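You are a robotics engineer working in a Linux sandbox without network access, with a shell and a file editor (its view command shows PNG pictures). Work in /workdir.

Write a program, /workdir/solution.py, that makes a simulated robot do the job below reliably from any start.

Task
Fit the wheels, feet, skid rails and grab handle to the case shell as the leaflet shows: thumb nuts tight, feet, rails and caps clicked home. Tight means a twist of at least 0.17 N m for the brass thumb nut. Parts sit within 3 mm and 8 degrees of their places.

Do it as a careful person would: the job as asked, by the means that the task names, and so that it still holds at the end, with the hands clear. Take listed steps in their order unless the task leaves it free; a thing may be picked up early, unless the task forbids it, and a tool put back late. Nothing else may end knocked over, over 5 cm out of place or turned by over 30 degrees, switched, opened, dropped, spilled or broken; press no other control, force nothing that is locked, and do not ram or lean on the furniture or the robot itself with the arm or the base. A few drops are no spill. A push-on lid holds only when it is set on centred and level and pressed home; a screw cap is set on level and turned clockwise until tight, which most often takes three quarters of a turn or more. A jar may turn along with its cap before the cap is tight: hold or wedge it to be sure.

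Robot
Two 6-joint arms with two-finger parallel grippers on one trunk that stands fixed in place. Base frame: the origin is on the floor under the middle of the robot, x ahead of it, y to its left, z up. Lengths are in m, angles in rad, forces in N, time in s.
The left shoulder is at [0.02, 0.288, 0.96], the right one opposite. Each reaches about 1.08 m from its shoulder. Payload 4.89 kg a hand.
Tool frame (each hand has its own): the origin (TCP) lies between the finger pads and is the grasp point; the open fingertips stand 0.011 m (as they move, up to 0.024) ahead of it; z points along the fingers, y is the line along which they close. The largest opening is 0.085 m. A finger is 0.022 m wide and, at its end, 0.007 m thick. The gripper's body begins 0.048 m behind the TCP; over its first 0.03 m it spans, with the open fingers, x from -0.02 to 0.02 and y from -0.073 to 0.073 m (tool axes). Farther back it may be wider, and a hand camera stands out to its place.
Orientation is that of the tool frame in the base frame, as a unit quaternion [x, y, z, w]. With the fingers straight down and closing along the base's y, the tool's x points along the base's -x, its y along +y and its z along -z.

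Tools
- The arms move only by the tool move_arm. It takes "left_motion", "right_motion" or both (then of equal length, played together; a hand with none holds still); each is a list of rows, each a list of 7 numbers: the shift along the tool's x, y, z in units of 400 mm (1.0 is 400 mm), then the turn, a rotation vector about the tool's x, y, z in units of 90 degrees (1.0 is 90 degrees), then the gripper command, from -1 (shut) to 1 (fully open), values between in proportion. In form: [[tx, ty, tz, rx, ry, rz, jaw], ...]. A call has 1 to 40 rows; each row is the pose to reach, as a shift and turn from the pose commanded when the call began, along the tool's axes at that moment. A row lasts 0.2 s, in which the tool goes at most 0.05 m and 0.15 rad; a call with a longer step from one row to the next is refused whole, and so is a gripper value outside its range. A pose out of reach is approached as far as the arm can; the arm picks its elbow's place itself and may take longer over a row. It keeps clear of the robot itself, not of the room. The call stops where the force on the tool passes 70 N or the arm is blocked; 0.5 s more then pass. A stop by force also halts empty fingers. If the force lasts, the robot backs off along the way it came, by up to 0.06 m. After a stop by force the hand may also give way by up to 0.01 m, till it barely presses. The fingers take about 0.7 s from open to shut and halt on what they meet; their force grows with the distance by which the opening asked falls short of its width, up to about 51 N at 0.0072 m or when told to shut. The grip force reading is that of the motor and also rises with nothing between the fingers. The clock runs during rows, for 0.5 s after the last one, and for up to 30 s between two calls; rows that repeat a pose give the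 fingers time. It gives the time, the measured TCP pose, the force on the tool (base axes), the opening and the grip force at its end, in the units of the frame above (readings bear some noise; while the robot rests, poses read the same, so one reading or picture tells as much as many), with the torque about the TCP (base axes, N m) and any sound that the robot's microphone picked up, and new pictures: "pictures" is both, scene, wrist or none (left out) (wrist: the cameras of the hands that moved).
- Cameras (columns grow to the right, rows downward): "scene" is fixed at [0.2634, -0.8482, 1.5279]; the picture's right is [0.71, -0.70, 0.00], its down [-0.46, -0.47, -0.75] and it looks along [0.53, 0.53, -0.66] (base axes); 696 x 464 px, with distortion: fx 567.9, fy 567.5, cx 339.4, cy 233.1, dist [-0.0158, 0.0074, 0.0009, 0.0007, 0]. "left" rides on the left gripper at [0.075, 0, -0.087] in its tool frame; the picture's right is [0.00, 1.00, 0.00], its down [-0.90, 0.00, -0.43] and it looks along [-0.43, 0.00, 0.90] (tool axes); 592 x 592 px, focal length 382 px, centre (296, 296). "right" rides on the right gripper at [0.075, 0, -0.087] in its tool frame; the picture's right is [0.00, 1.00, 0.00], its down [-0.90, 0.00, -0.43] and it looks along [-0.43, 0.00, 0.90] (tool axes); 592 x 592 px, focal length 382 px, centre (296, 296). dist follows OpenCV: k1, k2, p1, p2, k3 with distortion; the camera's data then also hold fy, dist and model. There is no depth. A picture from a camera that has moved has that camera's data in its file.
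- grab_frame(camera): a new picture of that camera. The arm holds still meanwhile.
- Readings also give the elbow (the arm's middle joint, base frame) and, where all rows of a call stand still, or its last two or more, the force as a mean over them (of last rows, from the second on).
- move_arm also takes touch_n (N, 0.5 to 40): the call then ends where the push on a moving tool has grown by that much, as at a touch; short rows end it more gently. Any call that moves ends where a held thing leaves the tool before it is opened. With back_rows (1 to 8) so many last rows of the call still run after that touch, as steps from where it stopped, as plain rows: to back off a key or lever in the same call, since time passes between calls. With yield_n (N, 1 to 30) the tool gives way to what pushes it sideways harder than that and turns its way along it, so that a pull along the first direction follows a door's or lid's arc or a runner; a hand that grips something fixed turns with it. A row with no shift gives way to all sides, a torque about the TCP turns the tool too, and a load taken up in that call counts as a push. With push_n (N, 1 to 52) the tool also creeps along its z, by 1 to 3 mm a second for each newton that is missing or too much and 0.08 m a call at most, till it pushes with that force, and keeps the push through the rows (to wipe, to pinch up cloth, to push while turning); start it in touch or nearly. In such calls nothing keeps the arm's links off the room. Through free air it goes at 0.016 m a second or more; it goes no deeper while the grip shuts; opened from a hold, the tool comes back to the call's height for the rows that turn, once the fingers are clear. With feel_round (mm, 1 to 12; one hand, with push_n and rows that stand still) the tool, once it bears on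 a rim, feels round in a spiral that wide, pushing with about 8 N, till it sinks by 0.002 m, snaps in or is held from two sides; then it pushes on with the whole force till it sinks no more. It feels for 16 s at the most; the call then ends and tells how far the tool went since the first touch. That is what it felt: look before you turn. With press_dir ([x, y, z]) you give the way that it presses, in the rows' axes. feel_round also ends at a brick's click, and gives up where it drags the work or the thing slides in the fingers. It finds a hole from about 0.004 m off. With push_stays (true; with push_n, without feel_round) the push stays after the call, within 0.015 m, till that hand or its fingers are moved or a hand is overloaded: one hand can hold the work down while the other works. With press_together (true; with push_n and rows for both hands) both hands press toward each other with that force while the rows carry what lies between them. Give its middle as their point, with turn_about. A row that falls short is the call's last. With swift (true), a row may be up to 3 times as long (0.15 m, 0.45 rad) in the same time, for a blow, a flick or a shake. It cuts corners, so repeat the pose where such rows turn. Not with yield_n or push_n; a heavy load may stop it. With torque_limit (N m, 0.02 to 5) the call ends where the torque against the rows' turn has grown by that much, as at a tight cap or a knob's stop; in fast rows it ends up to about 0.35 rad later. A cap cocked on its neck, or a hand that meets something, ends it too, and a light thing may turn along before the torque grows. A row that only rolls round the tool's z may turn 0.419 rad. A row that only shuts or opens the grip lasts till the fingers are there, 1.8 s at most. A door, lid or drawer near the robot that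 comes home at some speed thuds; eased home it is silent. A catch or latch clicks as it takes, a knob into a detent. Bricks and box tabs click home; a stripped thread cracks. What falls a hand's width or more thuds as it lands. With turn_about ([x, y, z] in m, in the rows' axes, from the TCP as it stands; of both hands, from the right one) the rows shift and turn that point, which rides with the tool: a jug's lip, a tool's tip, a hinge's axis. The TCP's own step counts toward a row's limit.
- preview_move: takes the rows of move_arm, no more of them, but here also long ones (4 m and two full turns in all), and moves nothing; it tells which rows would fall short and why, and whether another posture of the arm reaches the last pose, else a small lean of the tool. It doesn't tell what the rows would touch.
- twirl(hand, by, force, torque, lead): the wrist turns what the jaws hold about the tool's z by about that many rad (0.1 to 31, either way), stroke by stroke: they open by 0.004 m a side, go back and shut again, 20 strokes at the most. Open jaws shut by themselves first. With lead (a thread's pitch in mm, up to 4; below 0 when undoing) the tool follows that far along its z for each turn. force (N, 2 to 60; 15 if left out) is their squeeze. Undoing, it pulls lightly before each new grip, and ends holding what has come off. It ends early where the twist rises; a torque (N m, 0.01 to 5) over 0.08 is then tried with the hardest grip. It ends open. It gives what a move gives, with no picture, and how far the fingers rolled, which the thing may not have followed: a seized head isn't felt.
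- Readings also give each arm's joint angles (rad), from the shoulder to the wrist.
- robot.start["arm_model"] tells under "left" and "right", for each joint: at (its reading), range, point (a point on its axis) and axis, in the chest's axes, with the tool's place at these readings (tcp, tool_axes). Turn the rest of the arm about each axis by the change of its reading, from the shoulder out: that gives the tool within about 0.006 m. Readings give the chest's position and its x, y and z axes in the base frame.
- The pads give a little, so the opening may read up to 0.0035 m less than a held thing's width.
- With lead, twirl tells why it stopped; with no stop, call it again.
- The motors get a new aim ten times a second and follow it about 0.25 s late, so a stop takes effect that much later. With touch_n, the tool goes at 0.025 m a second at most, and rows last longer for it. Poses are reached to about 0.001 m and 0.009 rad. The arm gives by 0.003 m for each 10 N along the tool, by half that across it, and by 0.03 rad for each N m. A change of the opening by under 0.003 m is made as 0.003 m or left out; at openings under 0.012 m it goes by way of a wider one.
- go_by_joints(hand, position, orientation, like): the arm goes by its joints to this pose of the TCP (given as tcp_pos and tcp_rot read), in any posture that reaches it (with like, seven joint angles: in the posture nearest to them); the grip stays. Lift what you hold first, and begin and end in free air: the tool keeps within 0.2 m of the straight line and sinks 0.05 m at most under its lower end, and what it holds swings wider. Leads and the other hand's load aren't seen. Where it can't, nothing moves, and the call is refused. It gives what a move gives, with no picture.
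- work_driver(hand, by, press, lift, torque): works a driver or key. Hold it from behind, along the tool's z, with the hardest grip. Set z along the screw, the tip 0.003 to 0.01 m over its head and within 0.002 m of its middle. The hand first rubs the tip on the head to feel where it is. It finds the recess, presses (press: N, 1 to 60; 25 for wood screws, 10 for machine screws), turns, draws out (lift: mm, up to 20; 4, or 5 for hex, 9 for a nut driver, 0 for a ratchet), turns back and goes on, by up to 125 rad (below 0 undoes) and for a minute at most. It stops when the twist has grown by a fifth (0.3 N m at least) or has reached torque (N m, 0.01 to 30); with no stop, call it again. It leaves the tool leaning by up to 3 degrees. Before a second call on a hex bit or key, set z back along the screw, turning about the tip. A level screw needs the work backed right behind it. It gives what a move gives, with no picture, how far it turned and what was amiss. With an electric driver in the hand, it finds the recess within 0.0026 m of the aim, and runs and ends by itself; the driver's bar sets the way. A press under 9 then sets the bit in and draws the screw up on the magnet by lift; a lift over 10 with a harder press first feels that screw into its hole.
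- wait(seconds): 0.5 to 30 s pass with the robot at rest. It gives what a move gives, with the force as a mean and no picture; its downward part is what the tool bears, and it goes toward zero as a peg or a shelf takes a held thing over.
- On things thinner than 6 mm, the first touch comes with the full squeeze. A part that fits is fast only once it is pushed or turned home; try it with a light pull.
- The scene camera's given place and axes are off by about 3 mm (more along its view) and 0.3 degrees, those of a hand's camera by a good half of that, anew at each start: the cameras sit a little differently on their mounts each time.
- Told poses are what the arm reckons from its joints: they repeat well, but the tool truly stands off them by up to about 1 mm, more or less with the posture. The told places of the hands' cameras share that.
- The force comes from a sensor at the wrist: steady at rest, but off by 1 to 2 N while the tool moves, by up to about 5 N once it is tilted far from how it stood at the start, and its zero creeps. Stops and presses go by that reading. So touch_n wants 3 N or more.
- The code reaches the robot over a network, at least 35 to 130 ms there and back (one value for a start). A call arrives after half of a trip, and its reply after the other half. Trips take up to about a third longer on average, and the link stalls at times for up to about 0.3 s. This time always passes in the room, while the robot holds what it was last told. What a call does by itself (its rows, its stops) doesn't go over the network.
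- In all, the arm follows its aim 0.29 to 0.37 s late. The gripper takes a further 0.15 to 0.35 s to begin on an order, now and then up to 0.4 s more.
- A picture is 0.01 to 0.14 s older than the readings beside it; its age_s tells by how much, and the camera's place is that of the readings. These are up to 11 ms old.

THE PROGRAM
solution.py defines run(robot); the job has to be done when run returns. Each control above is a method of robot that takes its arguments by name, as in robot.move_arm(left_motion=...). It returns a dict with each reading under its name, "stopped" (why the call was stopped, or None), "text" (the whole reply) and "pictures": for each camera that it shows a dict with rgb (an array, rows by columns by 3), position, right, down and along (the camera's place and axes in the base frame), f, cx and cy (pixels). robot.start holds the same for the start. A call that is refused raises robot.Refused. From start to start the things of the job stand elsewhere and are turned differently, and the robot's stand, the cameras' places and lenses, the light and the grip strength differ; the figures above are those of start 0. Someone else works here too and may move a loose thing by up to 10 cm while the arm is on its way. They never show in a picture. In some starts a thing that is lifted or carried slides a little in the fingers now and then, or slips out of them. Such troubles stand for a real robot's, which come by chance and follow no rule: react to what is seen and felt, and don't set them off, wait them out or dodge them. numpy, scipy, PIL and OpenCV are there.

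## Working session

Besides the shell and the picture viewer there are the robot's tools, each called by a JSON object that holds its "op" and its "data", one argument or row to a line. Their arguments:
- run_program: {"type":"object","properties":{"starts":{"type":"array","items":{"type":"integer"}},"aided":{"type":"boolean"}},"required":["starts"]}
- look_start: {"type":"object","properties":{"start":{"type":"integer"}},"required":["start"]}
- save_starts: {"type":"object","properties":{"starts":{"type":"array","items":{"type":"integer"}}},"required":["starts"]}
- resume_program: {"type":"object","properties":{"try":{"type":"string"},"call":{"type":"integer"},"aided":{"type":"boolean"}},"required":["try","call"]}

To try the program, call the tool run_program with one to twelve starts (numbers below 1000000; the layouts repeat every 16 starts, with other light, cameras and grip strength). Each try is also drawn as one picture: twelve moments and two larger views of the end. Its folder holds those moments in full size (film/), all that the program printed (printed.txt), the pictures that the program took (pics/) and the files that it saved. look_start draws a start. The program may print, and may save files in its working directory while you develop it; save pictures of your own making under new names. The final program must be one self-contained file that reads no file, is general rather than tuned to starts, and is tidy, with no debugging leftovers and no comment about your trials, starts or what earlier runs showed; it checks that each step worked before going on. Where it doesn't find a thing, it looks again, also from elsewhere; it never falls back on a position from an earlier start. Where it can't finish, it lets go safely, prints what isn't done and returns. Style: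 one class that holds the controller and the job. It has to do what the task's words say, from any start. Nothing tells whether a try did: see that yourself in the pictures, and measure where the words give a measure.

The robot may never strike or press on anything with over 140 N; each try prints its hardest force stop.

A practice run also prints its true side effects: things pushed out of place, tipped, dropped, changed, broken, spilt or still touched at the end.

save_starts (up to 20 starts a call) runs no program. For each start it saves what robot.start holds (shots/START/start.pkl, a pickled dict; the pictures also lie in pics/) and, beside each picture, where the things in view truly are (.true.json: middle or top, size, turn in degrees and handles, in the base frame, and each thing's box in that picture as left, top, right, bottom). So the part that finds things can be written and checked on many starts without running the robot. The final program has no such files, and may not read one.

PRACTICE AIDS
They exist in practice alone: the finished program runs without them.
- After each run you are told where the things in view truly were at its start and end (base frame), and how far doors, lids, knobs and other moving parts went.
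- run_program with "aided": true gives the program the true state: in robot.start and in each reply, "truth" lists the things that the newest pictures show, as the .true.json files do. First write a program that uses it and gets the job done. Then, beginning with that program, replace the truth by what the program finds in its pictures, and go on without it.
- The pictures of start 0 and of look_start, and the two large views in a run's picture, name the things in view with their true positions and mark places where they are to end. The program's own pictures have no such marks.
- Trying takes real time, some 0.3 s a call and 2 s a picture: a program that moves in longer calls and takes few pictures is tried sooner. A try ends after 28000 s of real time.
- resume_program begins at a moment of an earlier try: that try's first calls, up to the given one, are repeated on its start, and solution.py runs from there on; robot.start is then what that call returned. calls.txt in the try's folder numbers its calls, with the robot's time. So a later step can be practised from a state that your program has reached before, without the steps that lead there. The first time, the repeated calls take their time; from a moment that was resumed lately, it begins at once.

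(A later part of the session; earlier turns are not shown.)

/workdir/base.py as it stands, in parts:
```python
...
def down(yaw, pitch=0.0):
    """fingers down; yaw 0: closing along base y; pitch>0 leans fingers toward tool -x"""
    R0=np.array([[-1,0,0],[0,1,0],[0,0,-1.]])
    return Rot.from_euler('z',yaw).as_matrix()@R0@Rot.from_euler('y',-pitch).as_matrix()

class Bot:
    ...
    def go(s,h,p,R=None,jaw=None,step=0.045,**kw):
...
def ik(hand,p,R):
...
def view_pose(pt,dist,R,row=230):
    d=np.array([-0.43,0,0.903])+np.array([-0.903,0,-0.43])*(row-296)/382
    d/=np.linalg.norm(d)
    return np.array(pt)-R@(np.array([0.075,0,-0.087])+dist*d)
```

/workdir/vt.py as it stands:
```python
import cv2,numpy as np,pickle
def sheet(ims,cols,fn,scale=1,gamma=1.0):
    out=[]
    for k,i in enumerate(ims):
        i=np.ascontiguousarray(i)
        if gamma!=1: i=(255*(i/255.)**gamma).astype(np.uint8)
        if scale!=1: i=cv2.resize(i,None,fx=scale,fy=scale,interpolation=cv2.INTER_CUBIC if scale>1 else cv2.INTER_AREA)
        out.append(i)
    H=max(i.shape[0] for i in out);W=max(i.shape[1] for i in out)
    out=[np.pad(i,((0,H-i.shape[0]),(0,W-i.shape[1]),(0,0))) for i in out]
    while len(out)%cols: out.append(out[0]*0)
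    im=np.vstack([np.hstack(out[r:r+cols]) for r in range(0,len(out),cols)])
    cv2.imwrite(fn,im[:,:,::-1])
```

View /workdir/v/a.png

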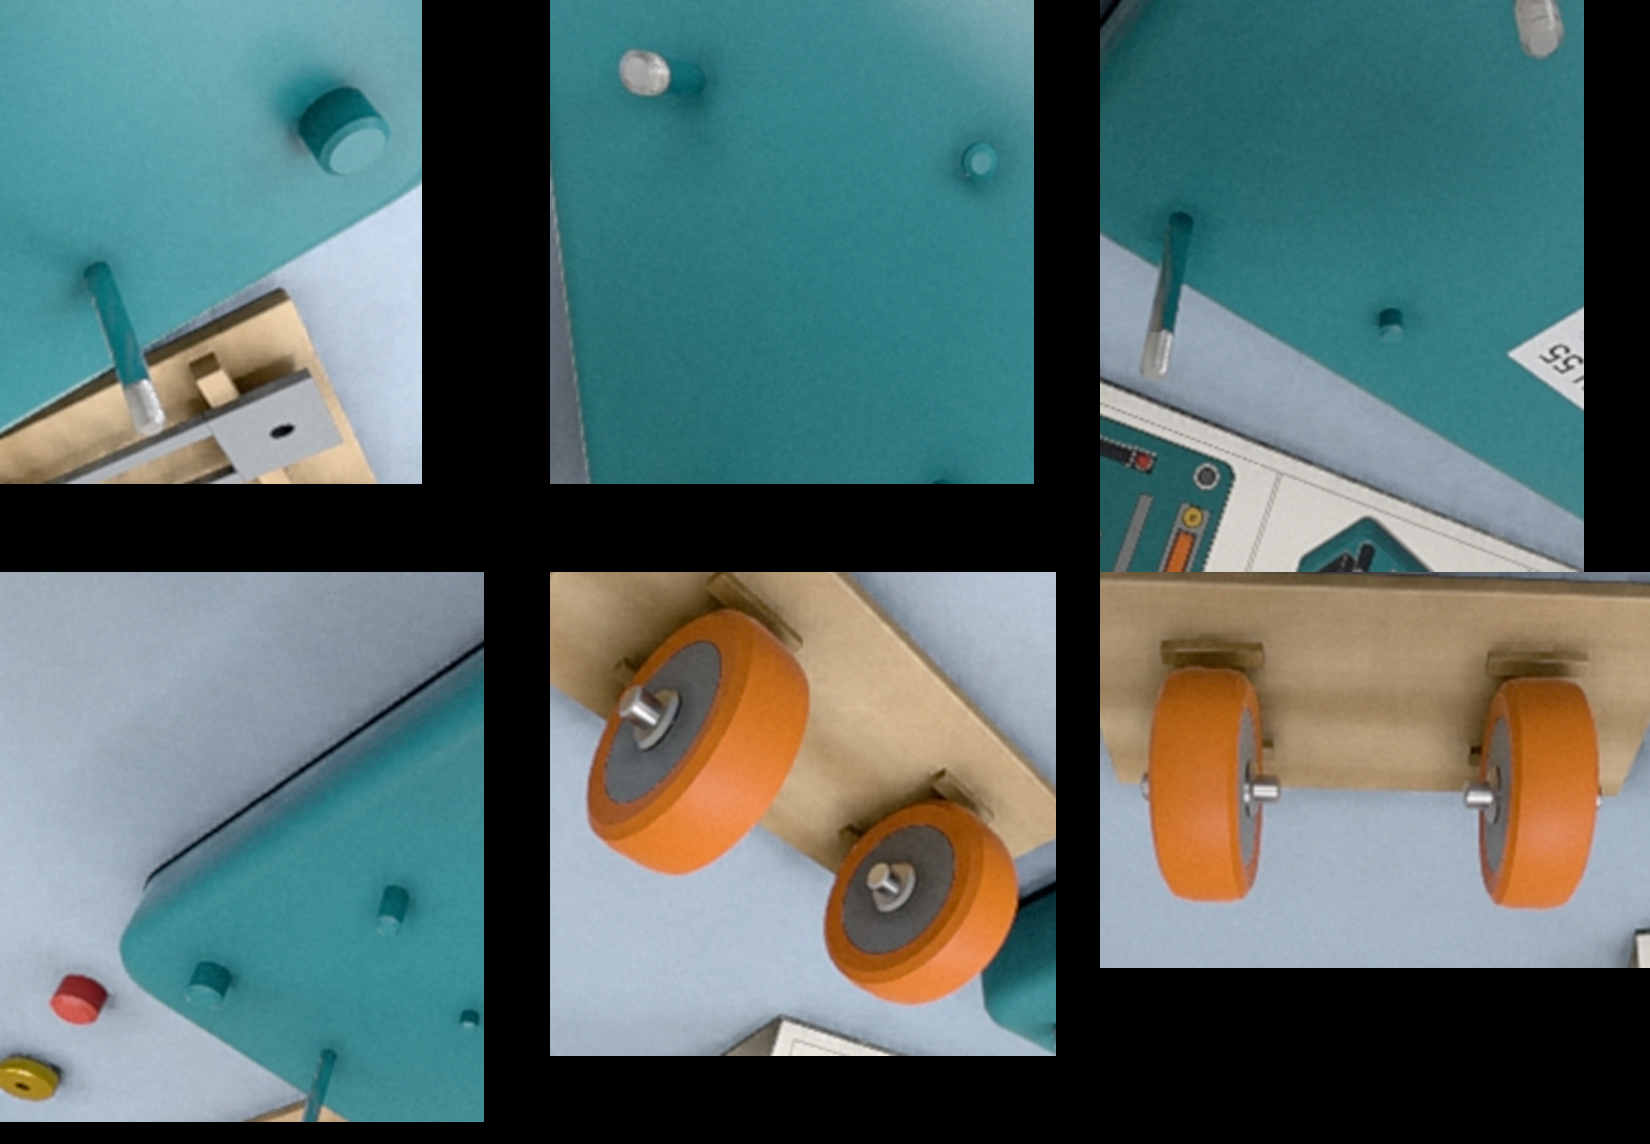

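```bash
cd /workdir; mkdir -p src; cat > src/a_geo.py <<'EOF'
import math
from types import SimpleNamespace as Record

import cv2
import numpy as np
from scipy.spatial import ConvexHull
from scipy.spatial.transform import Rotation

MM = 0.001
EX, EY, EZ = np.eye(3)


# ---------------------------------------------------------------- poses

def frame(position=(0, 0, 0), axes=None):
    pose = np.eye(4)
    pose[:3, 3] = position
    if axes is not None:
        pose[:3, :3] = axes
    return pose


def turn(vector):
    return cv2.Rodrigues(np.asarray(vector, float))[0]


def turn_vector(axes):
    return Rotation.from_matrix(axes).as_rotvec()


def inverse(pose):
    return frame(-pose[:3, :3].T @ pose[:3, 3], pose[:3, :3].T)


def apply(pose, points):
    return np.asarray(points) @ pose[:3, :3].T + pose[:3, 3]


def shifted(pose, shift):
    return frame(pose[:3, 3] + shift, pose[:3, :3])


def turned(pose, vector, centre):
    """The pose turned about a point."""
    spin = turn(vector)
    return frame(centre + spin @ (pose[:3, 3] - centre), spin @ pose[:3, :3])


def unit(vector):
    return vector / np.linalg.norm(vector, axis=-1, keepdims=True)


# ---------------------------------------------------------------- shapes (given in mm)

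def box(x0, x1, y0, y1, z0, z1):
    return np.array([(x, y, z) for x in (x0, x1) for y in (y0, y1) for z in (z0, z1)], float)


def ring(radius, z, x=0, y=0, sides=40):
    angle = np.arange(sides) * 2 * np.pi / sides
    return np.c_[x + radius * np.cos(angle), y + radius * np.sin(angle), np.full(sides, z)]


def lathe(profile, x=0, y=0, sides=40):
    return np.vstack([ring(radius, z, x, y, sides) for radius, z in profile])


def rectangle(x0, x1, y0, y1, z):
    return np.array([(x0, y0, z), (x1, y0, z), (x1, y1, z), (x0, y1, z)], float)


def rounded(half_x, half_y, corner, z0, z1, fillet):
    """A block with round corners and a round top edge."""
    levels = [(corner, z0)] + [(corner - fillet * (1 - math.cos(a)) + 0.01, z1 - fillet * (1 - math.sin(a)))
                               for a in np.linspace(0, np.pi / 2, 7)]
    return np.vstack([lathe(levels, sx * (half_x - corner), sy * (half_y - corner), 32)
                      for sx in (-1, 1) for sy in (-1, 1)])


def depth_in(planes, points):
    """How far points lie outside a convex solid; below zero inside."""
    return (points @ planes[:, :3].T + planes[:, 3]).max(-1)


def shape(solids, marks=(), step=1.5):
    """A body of convex solids, with sample points on its edges and on the marks on its faces."""
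    hulls = [ConvexHull(points * MM) for points in solids]
    planes = [np.unique(hull.equations.round(7), axis=0) for hull in hulls]
    samples = []

    def sample(a, b, face_a, face_b, sharp):
        count = max(1, round(np.linalg.norm(b - a) / (step * MM)))
        along = (np.arange(count)[:, None] + 0.5) / count
        weight = np.linalg.norm(b - a) / count / (step * MM)
        return np.c_[a + along * (b - a), np.tile(np.r_[unit(b - a), face_a, face_b, sharp, weight], (count, 1))]

    for index, hull in enumerate(hulls):
        own = []
        for face, (corners, neighbours) in enumerate(zip(hull.simplices, hull.neighbors)):
            for k, other in enumerate(neighbours):
                bend = hull.equations[face, :3] @ hull.equations[other, :3]
                if other > face and bend < 0.99999:
                    a, b = hull.points[np.delete(corners, k)]
                    own.append(sample(a, b, hull.equations[face, :3], hull.equations[other, :3], bend < 0.85))
        own = np.vstack(own)
        for other, faces in enumerate(planes):
            if other != index:
                own = own[depth_in(faces, own[:, :3]) > 0.05 * MM]
        samples.append(own)
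    for line, normal in marks:
        samples += [sample(a * MM, b * MM, normal, normal, True) for a, b in zip(line, np.roll(line, 1, 0))]
    samples = np.vstack(samples)
    corners = [hull.points[hull.vertices] for hull in hulls]
    middles = [(c.min(0) + c.max(0)) / 2 for c in corners]
    return Record(planes=planes, corners=corners, middles=middles,
                  radii=[np.linalg.norm(c - m, axis=1).max() for c, m in zip(corners, middles)],
                  points=samples[:, :3], tangents=samples[:, 3:6], face_a=samples[:, 6:9], face_b=samples[:, 9:12],
                  sharp=samples[:, 12] > 0, weights=samples[:, 13])


def hidden(points, eye, body, pose, margin=-0.15 * MM):
    """Which points the body hides from the eye."""
    back = inverse(pose)
    points, eye = apply(back, points), apply(back, eye)
    rays = points - eye
    lengths = np.linalg.norm(rays, axis=1)
    result = np.zeros(len(points), bool)
    for planes, middle, radius in zip(body.planes, body.middles, body.radii):
        closest = np.clip(rays @ (middle - eye) / lengths ** 2, 0, 1)
        near = np.flatnonzero((np.linalg.norm(eye + closest[:, None] * rays - middle, axis=1) < radius + abs(margin))
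                              & ~result)
        if len(near):
            start = planes[:, :3] @ eye + planes[:, 3] - margin
            slope = rays[near] @ planes[:, :3].T
            crossing = -start / np.where(np.abs(slope) < 1e-12, 1e-12, slope)
            enter = np.where(slope < 0, crossing, 0).max(1)
            leave = np.where(slope >= 0, crossing, 1).min(1)
            result[near] = enter < np.minimum(leave, 1)
    return result


# ---------------------------------------------------------------- pictures

def project(view, points):
    local = apply(inverse(view.pose), points)
    return view.centre + view.f * local[..., :2] / np.maximum(local[..., 2:], 0.01)


def pixels_at(image, where):
    where = np.asarray(where, np.float32)
    return cv2.remap(image, where[..., 0], where[..., 1], cv2.INTER_LINEAR, borderMode=cv2.BORDER_REPLICATE)


def visible_edges(view, body, pose, others=(), limit=900):
    """The body's edge samples that the view shows: indices, pixels and normals in the picture."""
    eye = view.pose[:3, 3]
    sight = unit(apply(inverse(pose), eye) - body.points)
    a, b = (sight * body.face_a).sum(1), (sight * body.face_b).sum(1)
    index = np.flatnonzero((a * b < 0) | body.sharp & (np.minimum(a, b) > 0.12))
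    points = apply(pose, body.points[index])
    where = project(view, points)
    keep = ((points - eye) @ view.pose[:3, 2] > 0.03) & (where > 6).all(1) & (where < len(view.image) - 7).all(1)
    index, points = index[keep], points[keep]
    stride = len(index) // limit + 1
    index, points = index[::stride], points[::stride]
    keep = ~hidden(points, eye, body, pose)
    for other, other_pose, margin in others:
        keep[keep] = ~hidden(points[keep], eye, other, other_pose, margin)
    index, points = index[keep], points[keep]
    where = project(view, points)
    along = project(view, points + body.tangents[index] @ pose[:3, :3].T * 0.1 * MM) - where
    normals = unit(np.c_[-along[:, 1], along[:, 0]] + 1e-9)
    return index, where, normals


def edge_profiles(view, where, normals, reach):
    """Edge strength at every half pixel along each normal."""
    offsets = np.arange(-reach - 1, reach + 1.1, 0.5)
    line = where[:, None] + normals[:, None] * offsets[:, None]
    side = normals[:, None, ::-1] * [1.0, -1.0]
    colour = sum(pixels_at(view.image, line + k * side) for k in (-1, 0, 1)) / 3
    return offsets[2:-2], np.linalg.norm(colour[:, 4:] - colour[:, :-4], axis=2)


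def nearest_edges(offsets, strength, spread):
    """For each profile the offset and strength of the best edge near its middle."""
    inner = strength[:, 1:-1]
    peaks = (inner >= strength[:, :-2]) & (inner > strength[:, 2:])
    merit = np.where(peaks, np.sqrt(inner), 0) * np.exp(-0.5 * (offsets[1:-1] / spread) ** 2)
    best = merit.argmax(1) + 1
    rows = np.arange(len(best))
    low, peak, high = (strength[rows, best + k] for k in (-1, 0, 1))
    fine = 0.25 * (low - high) / np.minimum(low - 2 * peak + high, -1e-6)
    return offsets[best] + np.clip(fine, -0.25, 0.25), np.where(merit.max(1) > 0, peak, 0)
EOF
cat > meas.py <<'EOF'
exec(open('src/a_geo.py').read())
import pickle
from vt import sheet
from scipy.spatial import cKDTree
np.set_printoptions(precision=2,suppress=True,linewidth=150)
def mkview(c):
    R=np.array([c['right'],c['down'],c['along']]).T; u,_,vt=np.linalg.svd(R)
    return Record(pose=frame(c['position'],u@vt),f=c['f'],centre=np.array([c['cx']-.5,c['cy']-.5]),rgb=c['rgb'],image=c['rgb'].astype(np.float32))
def overlay(view,items,scale=3,box=None,gamma=0.7):
    W=np.vstack([w for w in items])
    if box is None:
        lo=np.maximum(W.min(0)-15,0).astype(int);hi=np.minimum(W.max(0)+15,592).astype(int)
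    else: lo,hi=np.array(box[:2]),np.array(box[2:])
    im=(255*(view.rgb[lo[1]:hi[1],lo[0]:hi[0]]/255.)**gamma).astype(np.uint8)
    im=cv2.resize(im,None,fx=scale,fy=scale,interpolation=cv2.INTER_CUBIC)
    for w in W:
        p=((w-lo+.5)*scale-.5).round().astype(int)
        if 0<=p[0]<im.shape[1] and 0<=p[1]<im.shape[0]: im[p[1]:p[1]+2,p[0]:p[0]+2]=(0,255,0)
    return im
def measure(build,par,free,views,pose,dofs,rounds=(6,4,3,2,2,1.5,1.5),camfree=(0.0004,0.001),occ=lambda v:(), fingers=True):
    """par: dict of mm; free: names; dofs: list of 6-vectors on the pose; each view gets own small camera correction"""
    par=dict(par)
    cams=[np.zeros(6) for v in views]; base=[v.pose.copy() for v in views]
    for reach in rounds:
        body=build(**par); alt=[build(**{**par,k:par[k]+0.2}) for k in free]
        nf=len(free);nd=len(dofs);N=nf+nd+6*len(views);H=np.zeros((N,N));g=np.zeros(N);res=[]
        for vi,v in enumerate(views):
            idx,w,n=visible_edges(v,body,pose,occ(v),limit=3000)
            if fingers:
                k=w[:,1]<350; idx,w,n=idx[k],w[k],n[k]
            if len(idx)<5: continue
            o,s=edge_profiles(v,w,n,int(reach*1.5+1)); d,st=nearest_edges(o,s,reach)
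            P=apply(pose,body.points[idx]); J=np.zeros((len(idx),N))
            for k,b in enumerate(alt):
                i2,w2,n2=visible_edges(v,b,pose,(),limit=30000)
                tr=cKDTree(np.c_[w2,6*n2[:,0]**2,6*n2[:,0]*n2[:,1]]); dd,j=tr.query(np.c_[w,6*n[:,0]**2,6*n[:,0]*n[:,1]])
                J[:,k]=np.clip(((w2[j]-w)*n).sum(1)/0.2,-4,4)*(dd<4)
            for k,df in enumerate(dofs):
                df=np.array(df,float); dP=df[:3]+np.cross(df[3:],P-pose[:3,3])
                J[:,nf+k]=((project(v,P+dP*1e-5)-w)*n).sum(1)/1e-5
            for k,df in enumerate(np.eye(6)):
                dP=-(df[:3]+np.cross(df[3:],P-v.pose[:3,3]))
                J[:,nf+nd+6*vi+k]=((project(v,P+dP*1e-5)-w)*n).sum(1)/1e-5
            wt=np.clip(st/25,0,1)**2*body.weights[idx]/(1+(d/(0.35*reach))**2)**2
            H+=J.T@(J*wt[:,None]);g+=J.T@(wt*d);res.append(d[st>15])
        for k in range(nf): H[k,k]+=0.3
        for k in range(nd): H[nf+k,nf+k]+=10
        for vi in range(len(views)):
            for k in range(6):
                j=nf+nd+6*vi+k; lam=1/camfree[k//3]**2; H[j,j]+=lam; g[j]-=lam*cams[vi][k]
        x=np.linalg.solve(H,g)
        for k,name in enumerate(free): par[name]+=x[k]
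        df=x[nf:nf+nd]@np.array(dofs,float); pose=shifted(turned(pose,df[3:],pose[:3,3]),df[:3])
        for vi,v in enumerate(views):
            cams[vi]+=x[nf+nd+6*vi:nf+nd+6*vi+6]; v.pose=shifted(turned(base[vi],cams[vi][3:],base[vi][:3,3]),cams[vi][:3])
    res=np.concatenate(res)
    print('median',np.median(np.abs(res)).round(3),{k:round(float(v),2) for k,v in par.items()},'\n pose',pose[:3,3]*1000,np.degrees(turn_vector(pose[:3,:3])))
    body=build(**par)
    return par,pose,[overlay(v,[visible_edges(v,body,pose,occ(v),3000)[1]],2) for v in views],cams
I6=np.eye(6); FLAT=[I6[0],I6[1],I6[2],I6[5]]
def yawp(p,deg): return frame(p,turn(EZ*math.radians(deg)))
EOF
cat > t.py <<'EOF'
exec(open('meas.py').read())
L=pickle.load(open('runs/004_start0/log.pkl','rb'))
def shell(hx,hy,cr,top,fil,rx,ry,rz,sx,sy1,sy2,sr,sz,fx,fy,fr,fz,px,py,pr,pz,qx,qy1,qy2,qr,qz,lx,ly1,ly2,tz):
    S=[rounded(hx,hy,cr,rz,top,fil),rounded(rx,ry,cr+rx-hx,0,rz,0.01)]
    M=[(rectangle(-lx,lx,ly1,ly2,top+0.2),EZ)]
    def peg(x,y,r,z,ch): return lathe([(r,top),(r,z-ch),(r-ch,z)],x,y,24)
    for s in (-1,1):
        S+=[peg(s*sx,sy1,sr,sz,.8),peg(s*sx,sy2,sr,sz,.8),peg(s*fx,fy,fr,fz,1.5),peg(s*px,py,pr,pz,1),peg(s*qx,qy1,qr,qz,1),peg(s*qx,qy2,qr,qz,1)]
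    return shape(S,M,2)
par=dict(hx=168,hy=100,cr=24,top=39.5,fil=8,rx=170,ry=102,rz=4,sx=136,sy1=-24,sy2=81,sr=3,sz=89,fx=136,fy=-77,fr=6.5,fz=50,px=55,py=-68,pr=4,pz=53,qx=73,qy1=-12,qy2=69,qr=3,qz=46,lx=35.5,ly1=25.5,ly2=55.5,tz=80)
V=[mkview(L[i][2]) for i in range(11,25)]
free=[k for k in par if k not in('tz',)]
par,pose,ims,cams=measure(shell,par,free,V,yawp([0.907,-0.183,0.74],-93),[I6[0],I6[1],I6[5]],rounds=(4,3,2,2,1.5,1.5))
print(np.array(cams)*1000)
sheet([ims[i] for i in (0,7,9,12)],2,'v/a.png',0.8)
EOF
time python3 t.py
```

```text
median 0.316 {'hx': 171.04, 'hy': 101.16, 'cr': 23.81, 'top': 38.38, 'fil': 7.2, 'rx': 171.19, 'ry': 103.66, 'rz': 3.99, 'sx': 136.2, 'sy1': -25.43, 'sy2': 79.42, 'sr': 2.77, 'sz': 89.41, 'fx': 136.63, 'fy': -78.1, 'fr': 6.44, 'fz': 49.0, 'px': 54.86, 'py': -69.67, 'pr': 3.81, 'pz': 52.76, 'qx': 72.8, 'qy1': -13.21, 'qy2': 67.44, 'qr': 3.19, 'qz': 45.34, 'lx': 35.55, 'ly1': 23.65, 'ly2': 54.37, 'tz': 80.0} 
 pose [ 908.42 -182.93  740.  ] [ -0.    -0.   -93.15]
[[-0.31 -0.42 -0.68 -0.69  0.5  -0.15]
 [-0.07 -0.2  -0.15 -0.3  -0.57  0.07]
 [-0.47  0.29  0.27  1.12 -1.55  0.2 ]
 [ 0.48 -0.   -0.75 -0.91 -0.85  0.56]
 [-0.2  -1.14 -0.17 -1.39  0.29 -0.84]
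 [-0.65 -0.16 -0.09 -0.31  0.26 -0.03]
 [ 0.27  0.32 -0.46  0.86 -0.57 -0.06]
 [-0.51  0.53 -0.12  1.2   0.46  0.23]
 [-0.69  0.83  0.28  1.46 -0.82  0.99]
 [ 0.15  0.37 -0.25  0.52 -0.12 -0.61]
 [ 0.06 -0.88 -0.35 -1.09  0.39 -1.38]
 [ 0.77 -0.46 -0.32 -0.33 -0.58 -0.15]
 [ 0.46  0.35 -0.32  0.42 -0.37 -0.18]
 [ 0.69  0.58 -0.67  0.75 -0.41  1.02]]
real	0m52.376s
user	1m41.259s
sys	0m0.627s
```

View /workdir/v/a.png

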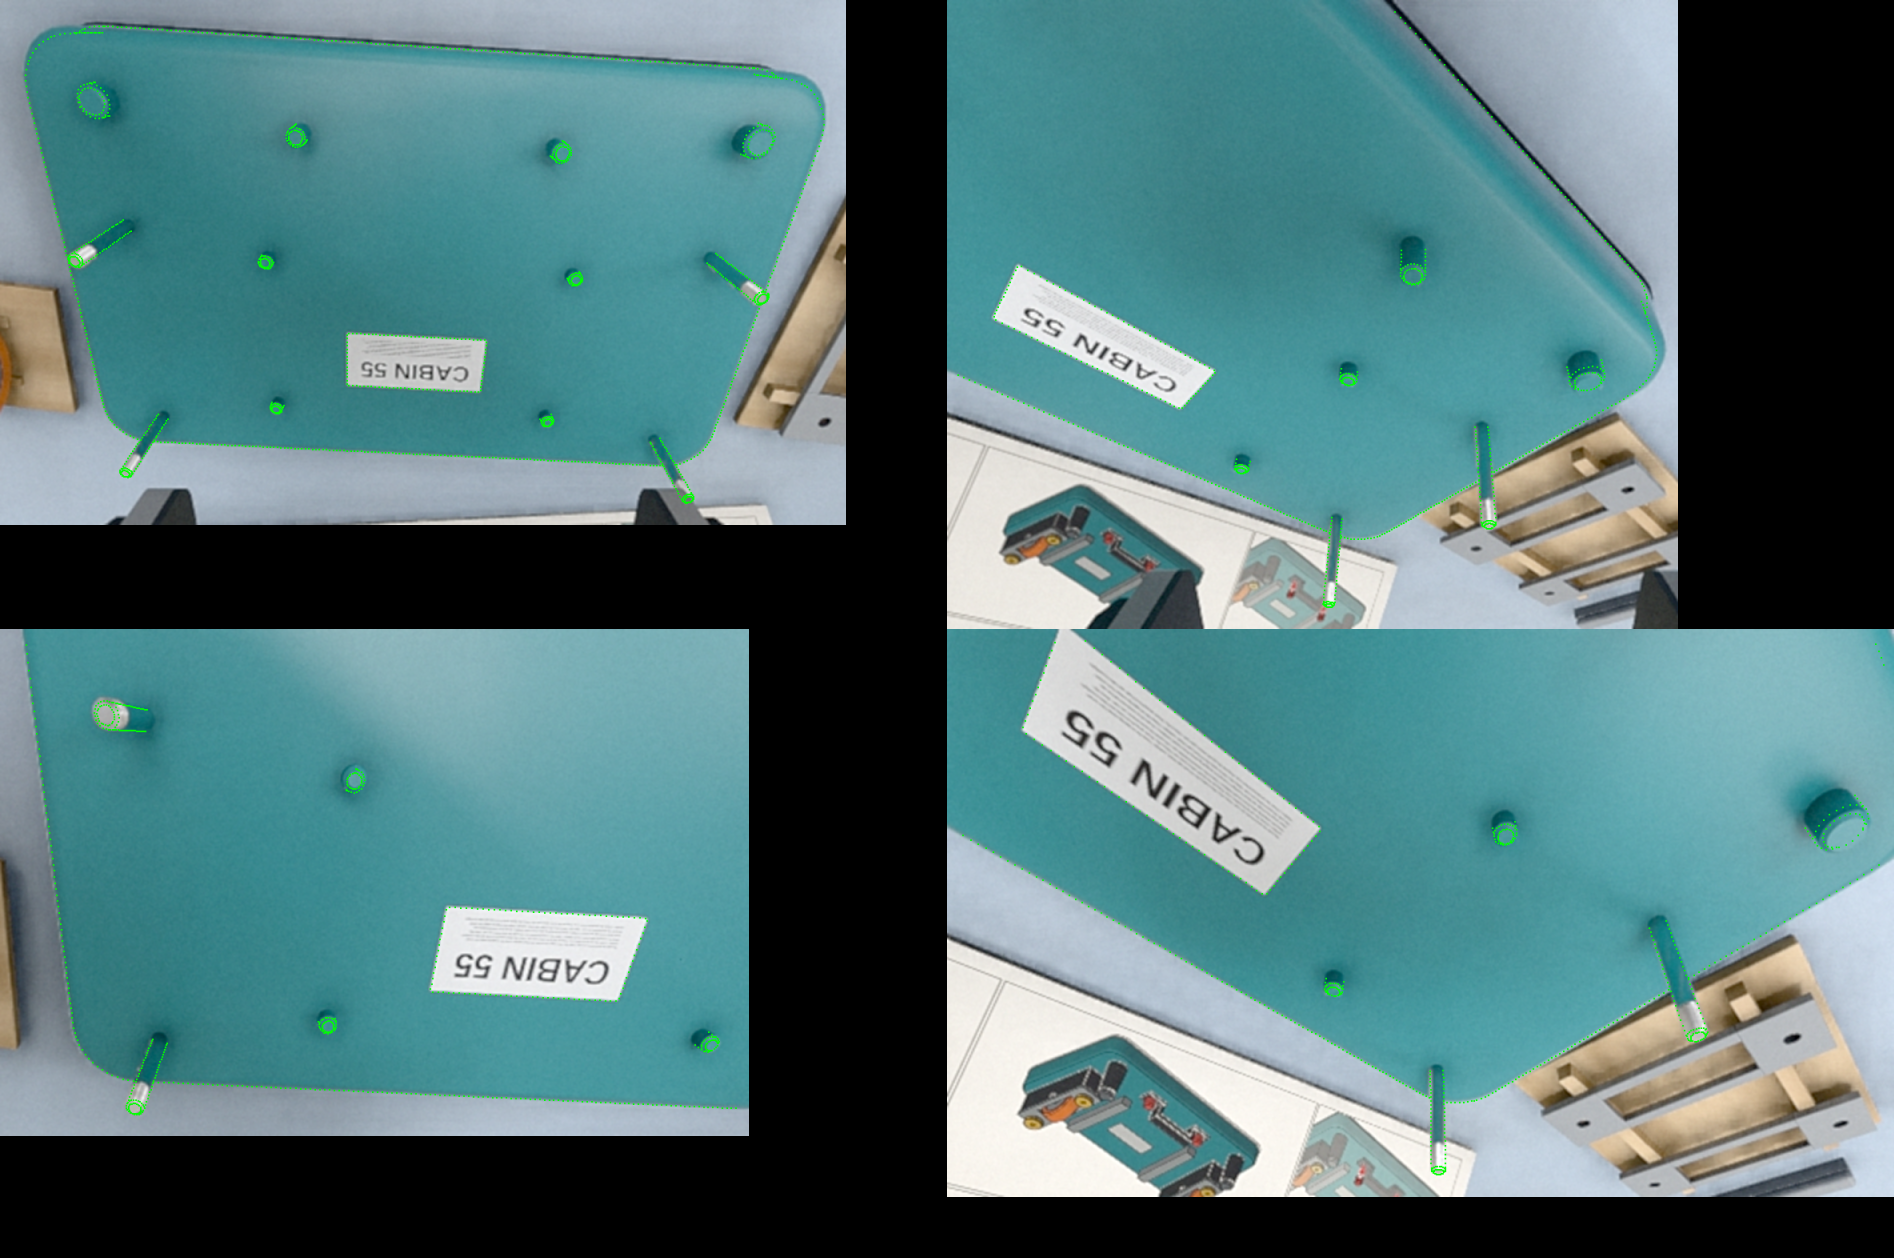

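```bash
cd /workdir; cat base.py > solution.py; cat >> solution.py <<'EOF'
def run(robot):
    np.set_printoptions(precision=4,suppress=True)
    b=Bot(robot)
    log=[]
    def snap(h,name,pt,dist,yaw,pitch,row=230):
        R=down(yaw,pitch); p=view_pose(pt,dist,R,row)
        q=ik(h,p,R)
        if q is None or q[2]<0.15 or abs(q[5])>2.9 or p[2]<0.80:
            print('skip',name,yaw,pitch,p,q); return
        r=b.go(h,p,R); p1,R1=b.pose(h)
        b.last=robot.wait(seconds=0.5); p2,R2=b.pose(h)
        r=robot.grab_frame(camera=h)
        if not log: print(r['text'],r.keys())
        log.append((name,h,r['pictures'][h],b.pose(h)))
        print(name,h,yaw,pitch,(p1-p)*1000,(p2-p)*1000,Rot.from_matrix(R.T@R1).as_rotvec(),Rot.from_matrix(R.T@R2).as_rotvec())
    b.go('left',[0.55,0.45,1.0],down(0))
    C=np.array([0.81,-0.11,0.78])
    b.go('right',[0.7,-0.2,1.0],down(0))
    for yaw,pitch,d,off in ((0,0,0.3,0),(0,0.6,0.3,0),(1.5,0.3,0.3,-0.05),(1.5,0.7,0.3,-0.08),(2.7,0,0.3,0),(0.8,0.8,0.3,-0.1),(0,-0.4,0.3,0),(-1.5,0.3,0.3,0.05),(-1.5,0.7,0.3,0.08),(-0.7,0.8,0.3,0.1),(-2.5,0,0.3,0),(-1,0,0.3,0)):
        snap('right','shell',C+[0,off,0],d,yaw,pitch,200)
    for off in (-0.11,0.11):
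      for x in (-0.05,0.04):
        for yaw,pitch in ((0,0.0),(0.9,0.4),(-0.9,0.4)):
            snap('right','shell',C+[x,off,0.01],0.21,yaw,pitch,200)
    pickle.dump(log,open('log.pkl','wb'))
    # drag by the near right stud
    Rs=Rot.from_euler('z',-87,degrees=True).as_matrix()
    stud=np.array([0.81,-0.11,0.74])+Rs@[0.136,-0.0245,0]
    def show(t,r): print(t,r['right_tcp_pos'],r['right_wrist_force'],r['right_ft_torque'],r['right_opening'],r['right_grasp_force'],r['stopped'])
    show('above',b.go('right',stud+[0,0,0.15],down(0),jaw=-0.3))
    show('down',b.go('right',stud+[0,0,0.07],down(0),jaw=-0.3,touch_n=8))
    show('shut',b.go('right',stud+[0,0,0.07],down(0),jaw=-1,pictures='wrist'))
    for k in range(1,5):
        show('drag',b.go('right',stud+[0.025*k,0,0.07],down(0),step=0.005,pictures='wrist'))
        print([t for t in b.last.get('truth',[]) if 'shell' in t['name']])
    print(b.last['text'])
    b.go('right',stud+[0.1,0,0.07],down(0),jaw=0)
    b.go('right',stud+[0.1,0,0.17],down(0),jaw=0)
EOF
```

```text
(no output)
```

{"op": "run_program", "data": {
  "starts": [3],
  "aided": true
}}

```text
start 3: the program ran to its end; ended at 100 s after 71 calls; force stops 0; side effects: none; picture: runs/005_start3/film.png
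truly, at the start (base frame, m): teal case shell middle [0.807, -0.113, 0.785], turned -87.0 degrees; black wheel housing middle [0.723, 0.142, 0.759], turned -86.0 degrees; orange case wheel middle [0.878, -0.349, 0.78], turned 178.0 degrees; grey axle keeper middle [0.894, 0.218, 0.759], turned -90.0 degrees; black wheel housing middle [0.713, 0.222, 0.759], turned -102.0 degrees; orange case wheel middle [0.875, -0.439, 0.78], turned 178.0 degrees; grey axle keeper middle [0.893, 0.128, 0.759], turned -90.0 degrees; black grab handle middle [0.753, -0.44, 0.757], turned 135.0 degrees; black case foot middle [0.976, -0.199, 0.754], turned -106.0 degrees; grey skid rail middle [0.95, 0.337, 0.748], turned -116.0 degrees; red handle cap middle [0.654, -0.314, 0.747], turned 74.0 degrees; black case foot middle [1.03, -0.54, 0.754], turned -53.0 degrees; grey skid rail middle [0.734, 0.349, 0.748], turned 33.0 degrees; red handle cap middle [0.754, -0.324, 0.747], turned -115.0 degrees; brass thumb nut middle [0.783, -0.565, 0.746], turned -18.0 degrees; brass thumb nut middle [0.719, -0.545, 0.746], turned -30.0 degrees
truly, at the end (base frame, m): teal case shell middle [0.868, -0.112, 0.785], turned -70.0 degrees; black wheel housing middle [0.723, 0.142, 0.759], turned -86.0 degrees; orange case wheel middle [0.878, -0.349, 0.78], turned 178.0 degrees; grey axle keeper middle [0.894, 0.218, 0.759], turned -90.0 degrees; black wheel housing middle [0.713, 0.222, 0.759], turned -102.0 degrees; orange case wheel middle [0.875, -0.439, 0.78], turned 178.0 degrees; grey axle keeper middle [0.893, 0.128, 0.759], turned -90.0 degrees; black grab handle middle [0.753, -0.44, 0.757], turned 135.0 degrees; black case foot middle [1.036, -0.202, 0.754], turned 43.0 degrees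; grey skid rail middle [0.95, 0.337, 0.748], turned -116.0 degrees; red handle cap middle [0.654, -0.314, 0.747], turned 74.0 degrees; black case foot middle [1.03, -0.54, 0.754], turned -53.0 degrees; grey skid rail middle [0.734, 0.349, 0.748], turned 33.0 degrees; red handle cap middle [0.754, -0.324, 0.747], turned -115.0 degrees; brass thumb nut middle [0.783, -0.565, 0.746], turned -18.0 degrees; brass thumb nut middle [0.719, -0.545, 0.746], turned -30.0 degrees
0.4 [ 0.614  -0.3109 -0.1066] [ 0.714  -0.3109 -0.2066] [ 0.0001  0.0003 -0.0036] [-0.0002  0.0022 -0.0008]
shell right -0.9 0.4 [-0.186   0.0109  0.0934] [-0.086  -0.0891  0.2934] [-0.001  -0.0015  0.0038] [-0.0031 -0.0008  0.0024]
skip shell 0 0.0 [0.8836 0.     0.9089] None
shell right 0.9 0.4 [-0.286   0.2891 -0.4066] [-0.386   0.2891 -0.4066] [-0.0025  0.0012 -0.0031] [-0.0016  0.0012  0.0013]
shell right -0.9 0.4 [ 0.214  -0.3891  0.3934] [ 0.314  -0.3891  0.2934] [-0.0043 -0.0054 -0.0038] [-0.0048 -0.0052 -0.0064]
above [0.7914, -0.2461, 0.8892] [-0.4, 0.1, 0.2] [-0.01, -0.03, -0.01] 0.0304 0.0 None
down [0.7928, -0.2477, 0.8096] [-0.3, 0.2, 0.7] [-0.03, -0.06, 0.02] 0.0304 0.0 None
shut [0.7925, -0.2477, 0.8099] [-2.2, -2.2, 0.0] [0.07, -0.02, 0.03] 0.0061 48.6 None
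drag [0.8177, -0.2466, 0.8098] [-1.1, -1.5, 0.2] [0.03, -0.04, 0.03] 0.0061 48.9 None
[{'name': 'teal case shell', 'centre': [0.822, -0.11, 0.785], 'size': [0.34, 0.204, 0.091], 'yaw': -83.0, 'tilt': 0, 'foot_top_z': [0.74, 0.831]}]
drag [0.8422, -0.2467, 0.8105] [-0.2, -1.8, -0.2] [-0.04, -0.04, 0.03] 0.0061 49.1 None
[{'name': 'teal case shell', 'centre': [0.837, -0.11, 0.786], 'size': [0.34, 0.204, 0.091], 'yaw': -79.0, 'tilt': 0, 'foot_top_z': [0.74, 0.832]}]
drag [0.8677, -0.2472, 0.8103] [-0.4, -1.3, -0.3] [-0.13, 0.02, 0.08] 0.0061 49.0 None
[{'name': 'teal case shell', 'centre': [0.852, -0.111, 0.786], 'size': [0.34, 0.204, 0.091], 'yaw': -74.0, 'tilt': 0, 'foot_top_z': [0.74, 0.831]}]
drag [0.8929, -0.2473, 0.8098] [-0.4, -0.3, 0.3] [0.04, 0.07, 0.02] 0.0061 48.8 None
[{'name': 'teal case shell', 'centre': [0.868, -0.112, 0.785], 'size': [0.34, 0.204, 0.091], 'yaw': -70.0, 'tilt': 0, 'foot_top_z': [0.74, 0.831]}]
time: 96.4
left_tcp_pos: [0.5502, 0.4499, 1.0002]
left_tcp_rot: [0.0, 1.0, 0.0, 0.0]
left_wrist_force: [0.4, -0.2, -0.1]
left_ft_torque: [0.02, 0.06, 0.0]
left_opening: 0.0851
left_grasp_force: 0.1
left_joint angles: [-0.337, 0.016, 0.0, 1.927, 1.944, 1.571, -0.339]
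left_elbow: [0.069, 0.416, 1.385]
right_tcp_pos: [0.8929, -0.2473, 0.8098]
right_tcp_rot: [0.004, 1.0, 0.0, 0.002]
right_wrist_force: [-0.4, -0.3, 0.3]
right_ft_torque: [0.04, 0.07, 0.02]
right_opening: 0.0061
right_grasp_force: 48.8
right_joint angles: [0.047, 1.04, 0.0, 0.852, 1.897, 1.573, 0.056]
right_elbow: [0.426, -0.3961, 1.1749]
right joints allow a turn about the tool's z of: [2.967, -2.967]
chest position: [0.0002, -0.0, 0.96]
chest axes: [[1.0, 0.0, -0.0001], [0.0, 1.0, 0.0], [0.0001, 0.0, 1.0]]
```

```bash
cd /workdir; head -32 runs/005_start3/printed.txt | cut -c1-220; python3 -c "
from vt import *
L=pickle.load(open('runs/005_start3/log.pkl','rb'))
print(len(L))
sheet([L[i][2]['rgb'][0:380] for i in (1,3,5,6,8,9)],3,'v/a.png',1,0.8)
"
```

```text
taken dict_keys(['stopped', 'text', 'taken', 'truth', 'pictures'])
shell right 0 0 [-0.3259  0.3    -0.1262] [-0.3259  0.3    -0.1262] [0. 0. 0.] [ 0.     0.    -0.002]
shell right 0 0.6 [ 0.3081 -0.2    -0.0411] [ 0.3081 -0.3    -0.1411] [-0.0025 -0.003  -0.0013] [-0.0025 -0.003  -0.0013]
shell right 1.5 0.3 [-0.4464  0.0802  0.4183] [-0.7464  0.2802  0.0183] [0.0028 0.0031 0.0031] [0.0028 0.0031 0.0031]
shell right 1.5 0.7 [0.2771 0.4499 0.2214] [ 0.5771  0.0499 -0.2786] [ 0.002  -0.0021  0.0023] [-0.0003 -0.0035  0.0001]
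shell right 2.7 0 [ 0.0981 -0.2064 -0.1262] [-0.6019 -0.0064 -0.1262] [-0.0054  0.0033 -0.004 ] [-0.0035  0.0028 -0.0001]
shell right 0.8 0.8 [ 0.2885  0.8276 -0.4308] [ 0.2885  0.9276 -0.5308] [-0.0031 -0.0006  0.0052] [-0.0041 -0.001   0.0028]
skip shell 0 -0.4 [ 0.9053 -0.11    0.9646] None
skip shell -1.5 0.3 [ 0.8067 -0.0141  0.9826] [0.4192 1.1994 0.0868 1.181  1.8523 1.9341]
skip shell -1.5 0.7 [0.8014 0.0909 0.9487] None
shell right -0.7 0.8 [ 0.6563 -0.3719 -0.2308] [ 0.6563 -0.6719 -0.2308] [ 0.0057 -0.      0.0001] [ 0.0032  0.0004 -0.0009]
shell right -2.5 0 [-0.4411  0.9312  0.6738] [-0.4411  0.0312 -0.1262] [-0.0032  0.0032  0.0006] [-0.0057  0.0044 -0.0013]
shell right -1 0 [-0.4048 -0.0988 -0.0262] [-0.5048 -0.1988  0.0738] [ 0.001   0.0018 -0.0011] [0.001  0.0018 0.0033]
shell right 0 0.0 [ 0.9519  0.     -0.1884] [ 0.8519  0.2    -0.5884] [ 0.002 -0.002 -0.006] [ 0.002  0.    -0.004]
shell right 0.9 0.4 [0.314  0.1891 0.4934] [0.314  0.2891 0.4934] [-0.0034  0.0003  0.0017] [-0.006   0.0013  0.0022]
shell right -0.9 0.4 [-0.486  -0.3891 -0.6066] [-0.886   0.2109 -0.4066] [-0.0025 -0.0036  0.0004] [-0.0043 -0.0027  0.0008]
shell right 0 0.0 [-0.4481 -0.9     0.5116] [-0.3481 -1.      0.2116] [-0.002  0.002  0.   ] [-0.002  0.002  0.004]
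shell right 0.9 0.4 [ 0.714   0.2891 -0.3066] [ 0.914   0.1891 -0.4066] [ 0.004   0.0018 -0.0026] [0.0037 0.0038 0.0002]
shell right -0.9 0.4 [-0.586  -0.0891  0.2934] [-0.386  -0.0891  0.3934] [ 0.0012  0.001  -0.0031] [-0.0002  0.0038 -0.0055]
shell right 0 0.0 [0.1519 0.2    0.4116] [0.0519 0.2    0.0116] [ 0.002 -0.006  0.002] [ 0.    -0.004  0.004]
shell right 0.9 0.4 [ 0.614  -0.3109 -0.1066] [ 0.714  -0.3109 -0.2066] [ 0.0001  0.0003 -0.0036] [-0.0002  0.0022 -0.0008]
shell right -0.9 0.4 [-0.186   0.0109  0.0934] [-0.086  -0.0891  0.2934] [-0.001  -0.0015  0.0038] [-0.0031 -0.0008  0.0024]
skip shell 0 0.0 [0.8836 0.     0.9089] None
shell right 0.9 0.4 [-0.286   0.2891 -0.4066] [-0.386   0.2891 -0.4066] [-0.0025  0.0012 -0.0031] [-0.0016  0.0012  0.0013]
shell right -0.9 0.4 [ 0.214  -0.3891  0.3934] [ 0.314  -0.3891  0.2934] [-0.0043 -0.0054 -0.0038] [-0.0048 -0.0052 -0.0064]
above [0.7914, -0.2461, 0.8892] [-0.4, 0.1, 0.2] [-0.01, -0.03, -0.01] 0.0304 0.0 None
down [0.7928, -0.2477, 0.8096] [-0.3, 0.2, 0.7] [-0.03, -0.06, 0.02] 0.0304 0.0 None
shut [0.7925, -0.2477, 0.8099] [-2.2, -2.2, 0.0] [0.07, -0.02, 0.03] 0.0061 48.6 None
drag [0.8177, -0.2466, 0.8098] [-1.1, -1.5, 0.2] [0.03, -0.04, 0.03] 0.0061 48.9 None
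[{'name': 'teal case shell', 'centre': [0.822, -0.11, 0.785], 'size': [0.34, 0.204, 0.091], 'yaw': -83.0, 'tilt': 0, 'foot_top_z': [0.74, 0.831]}]
drag [0.8422, -0.2467, 0.8105] [-0.2, -1.8, -0.2] [-0.04, -0.04, 0.03] 0.0061 49.1 None
[{'name': 'teal case shell', 'centre': [0.837, -0.11, 0.786], 'size': [0.34, 0.204, 0.091], 'yaw': -79.0, 'tilt': 0, 'foot_top_z': [0.74, 0.832]}]
20
```

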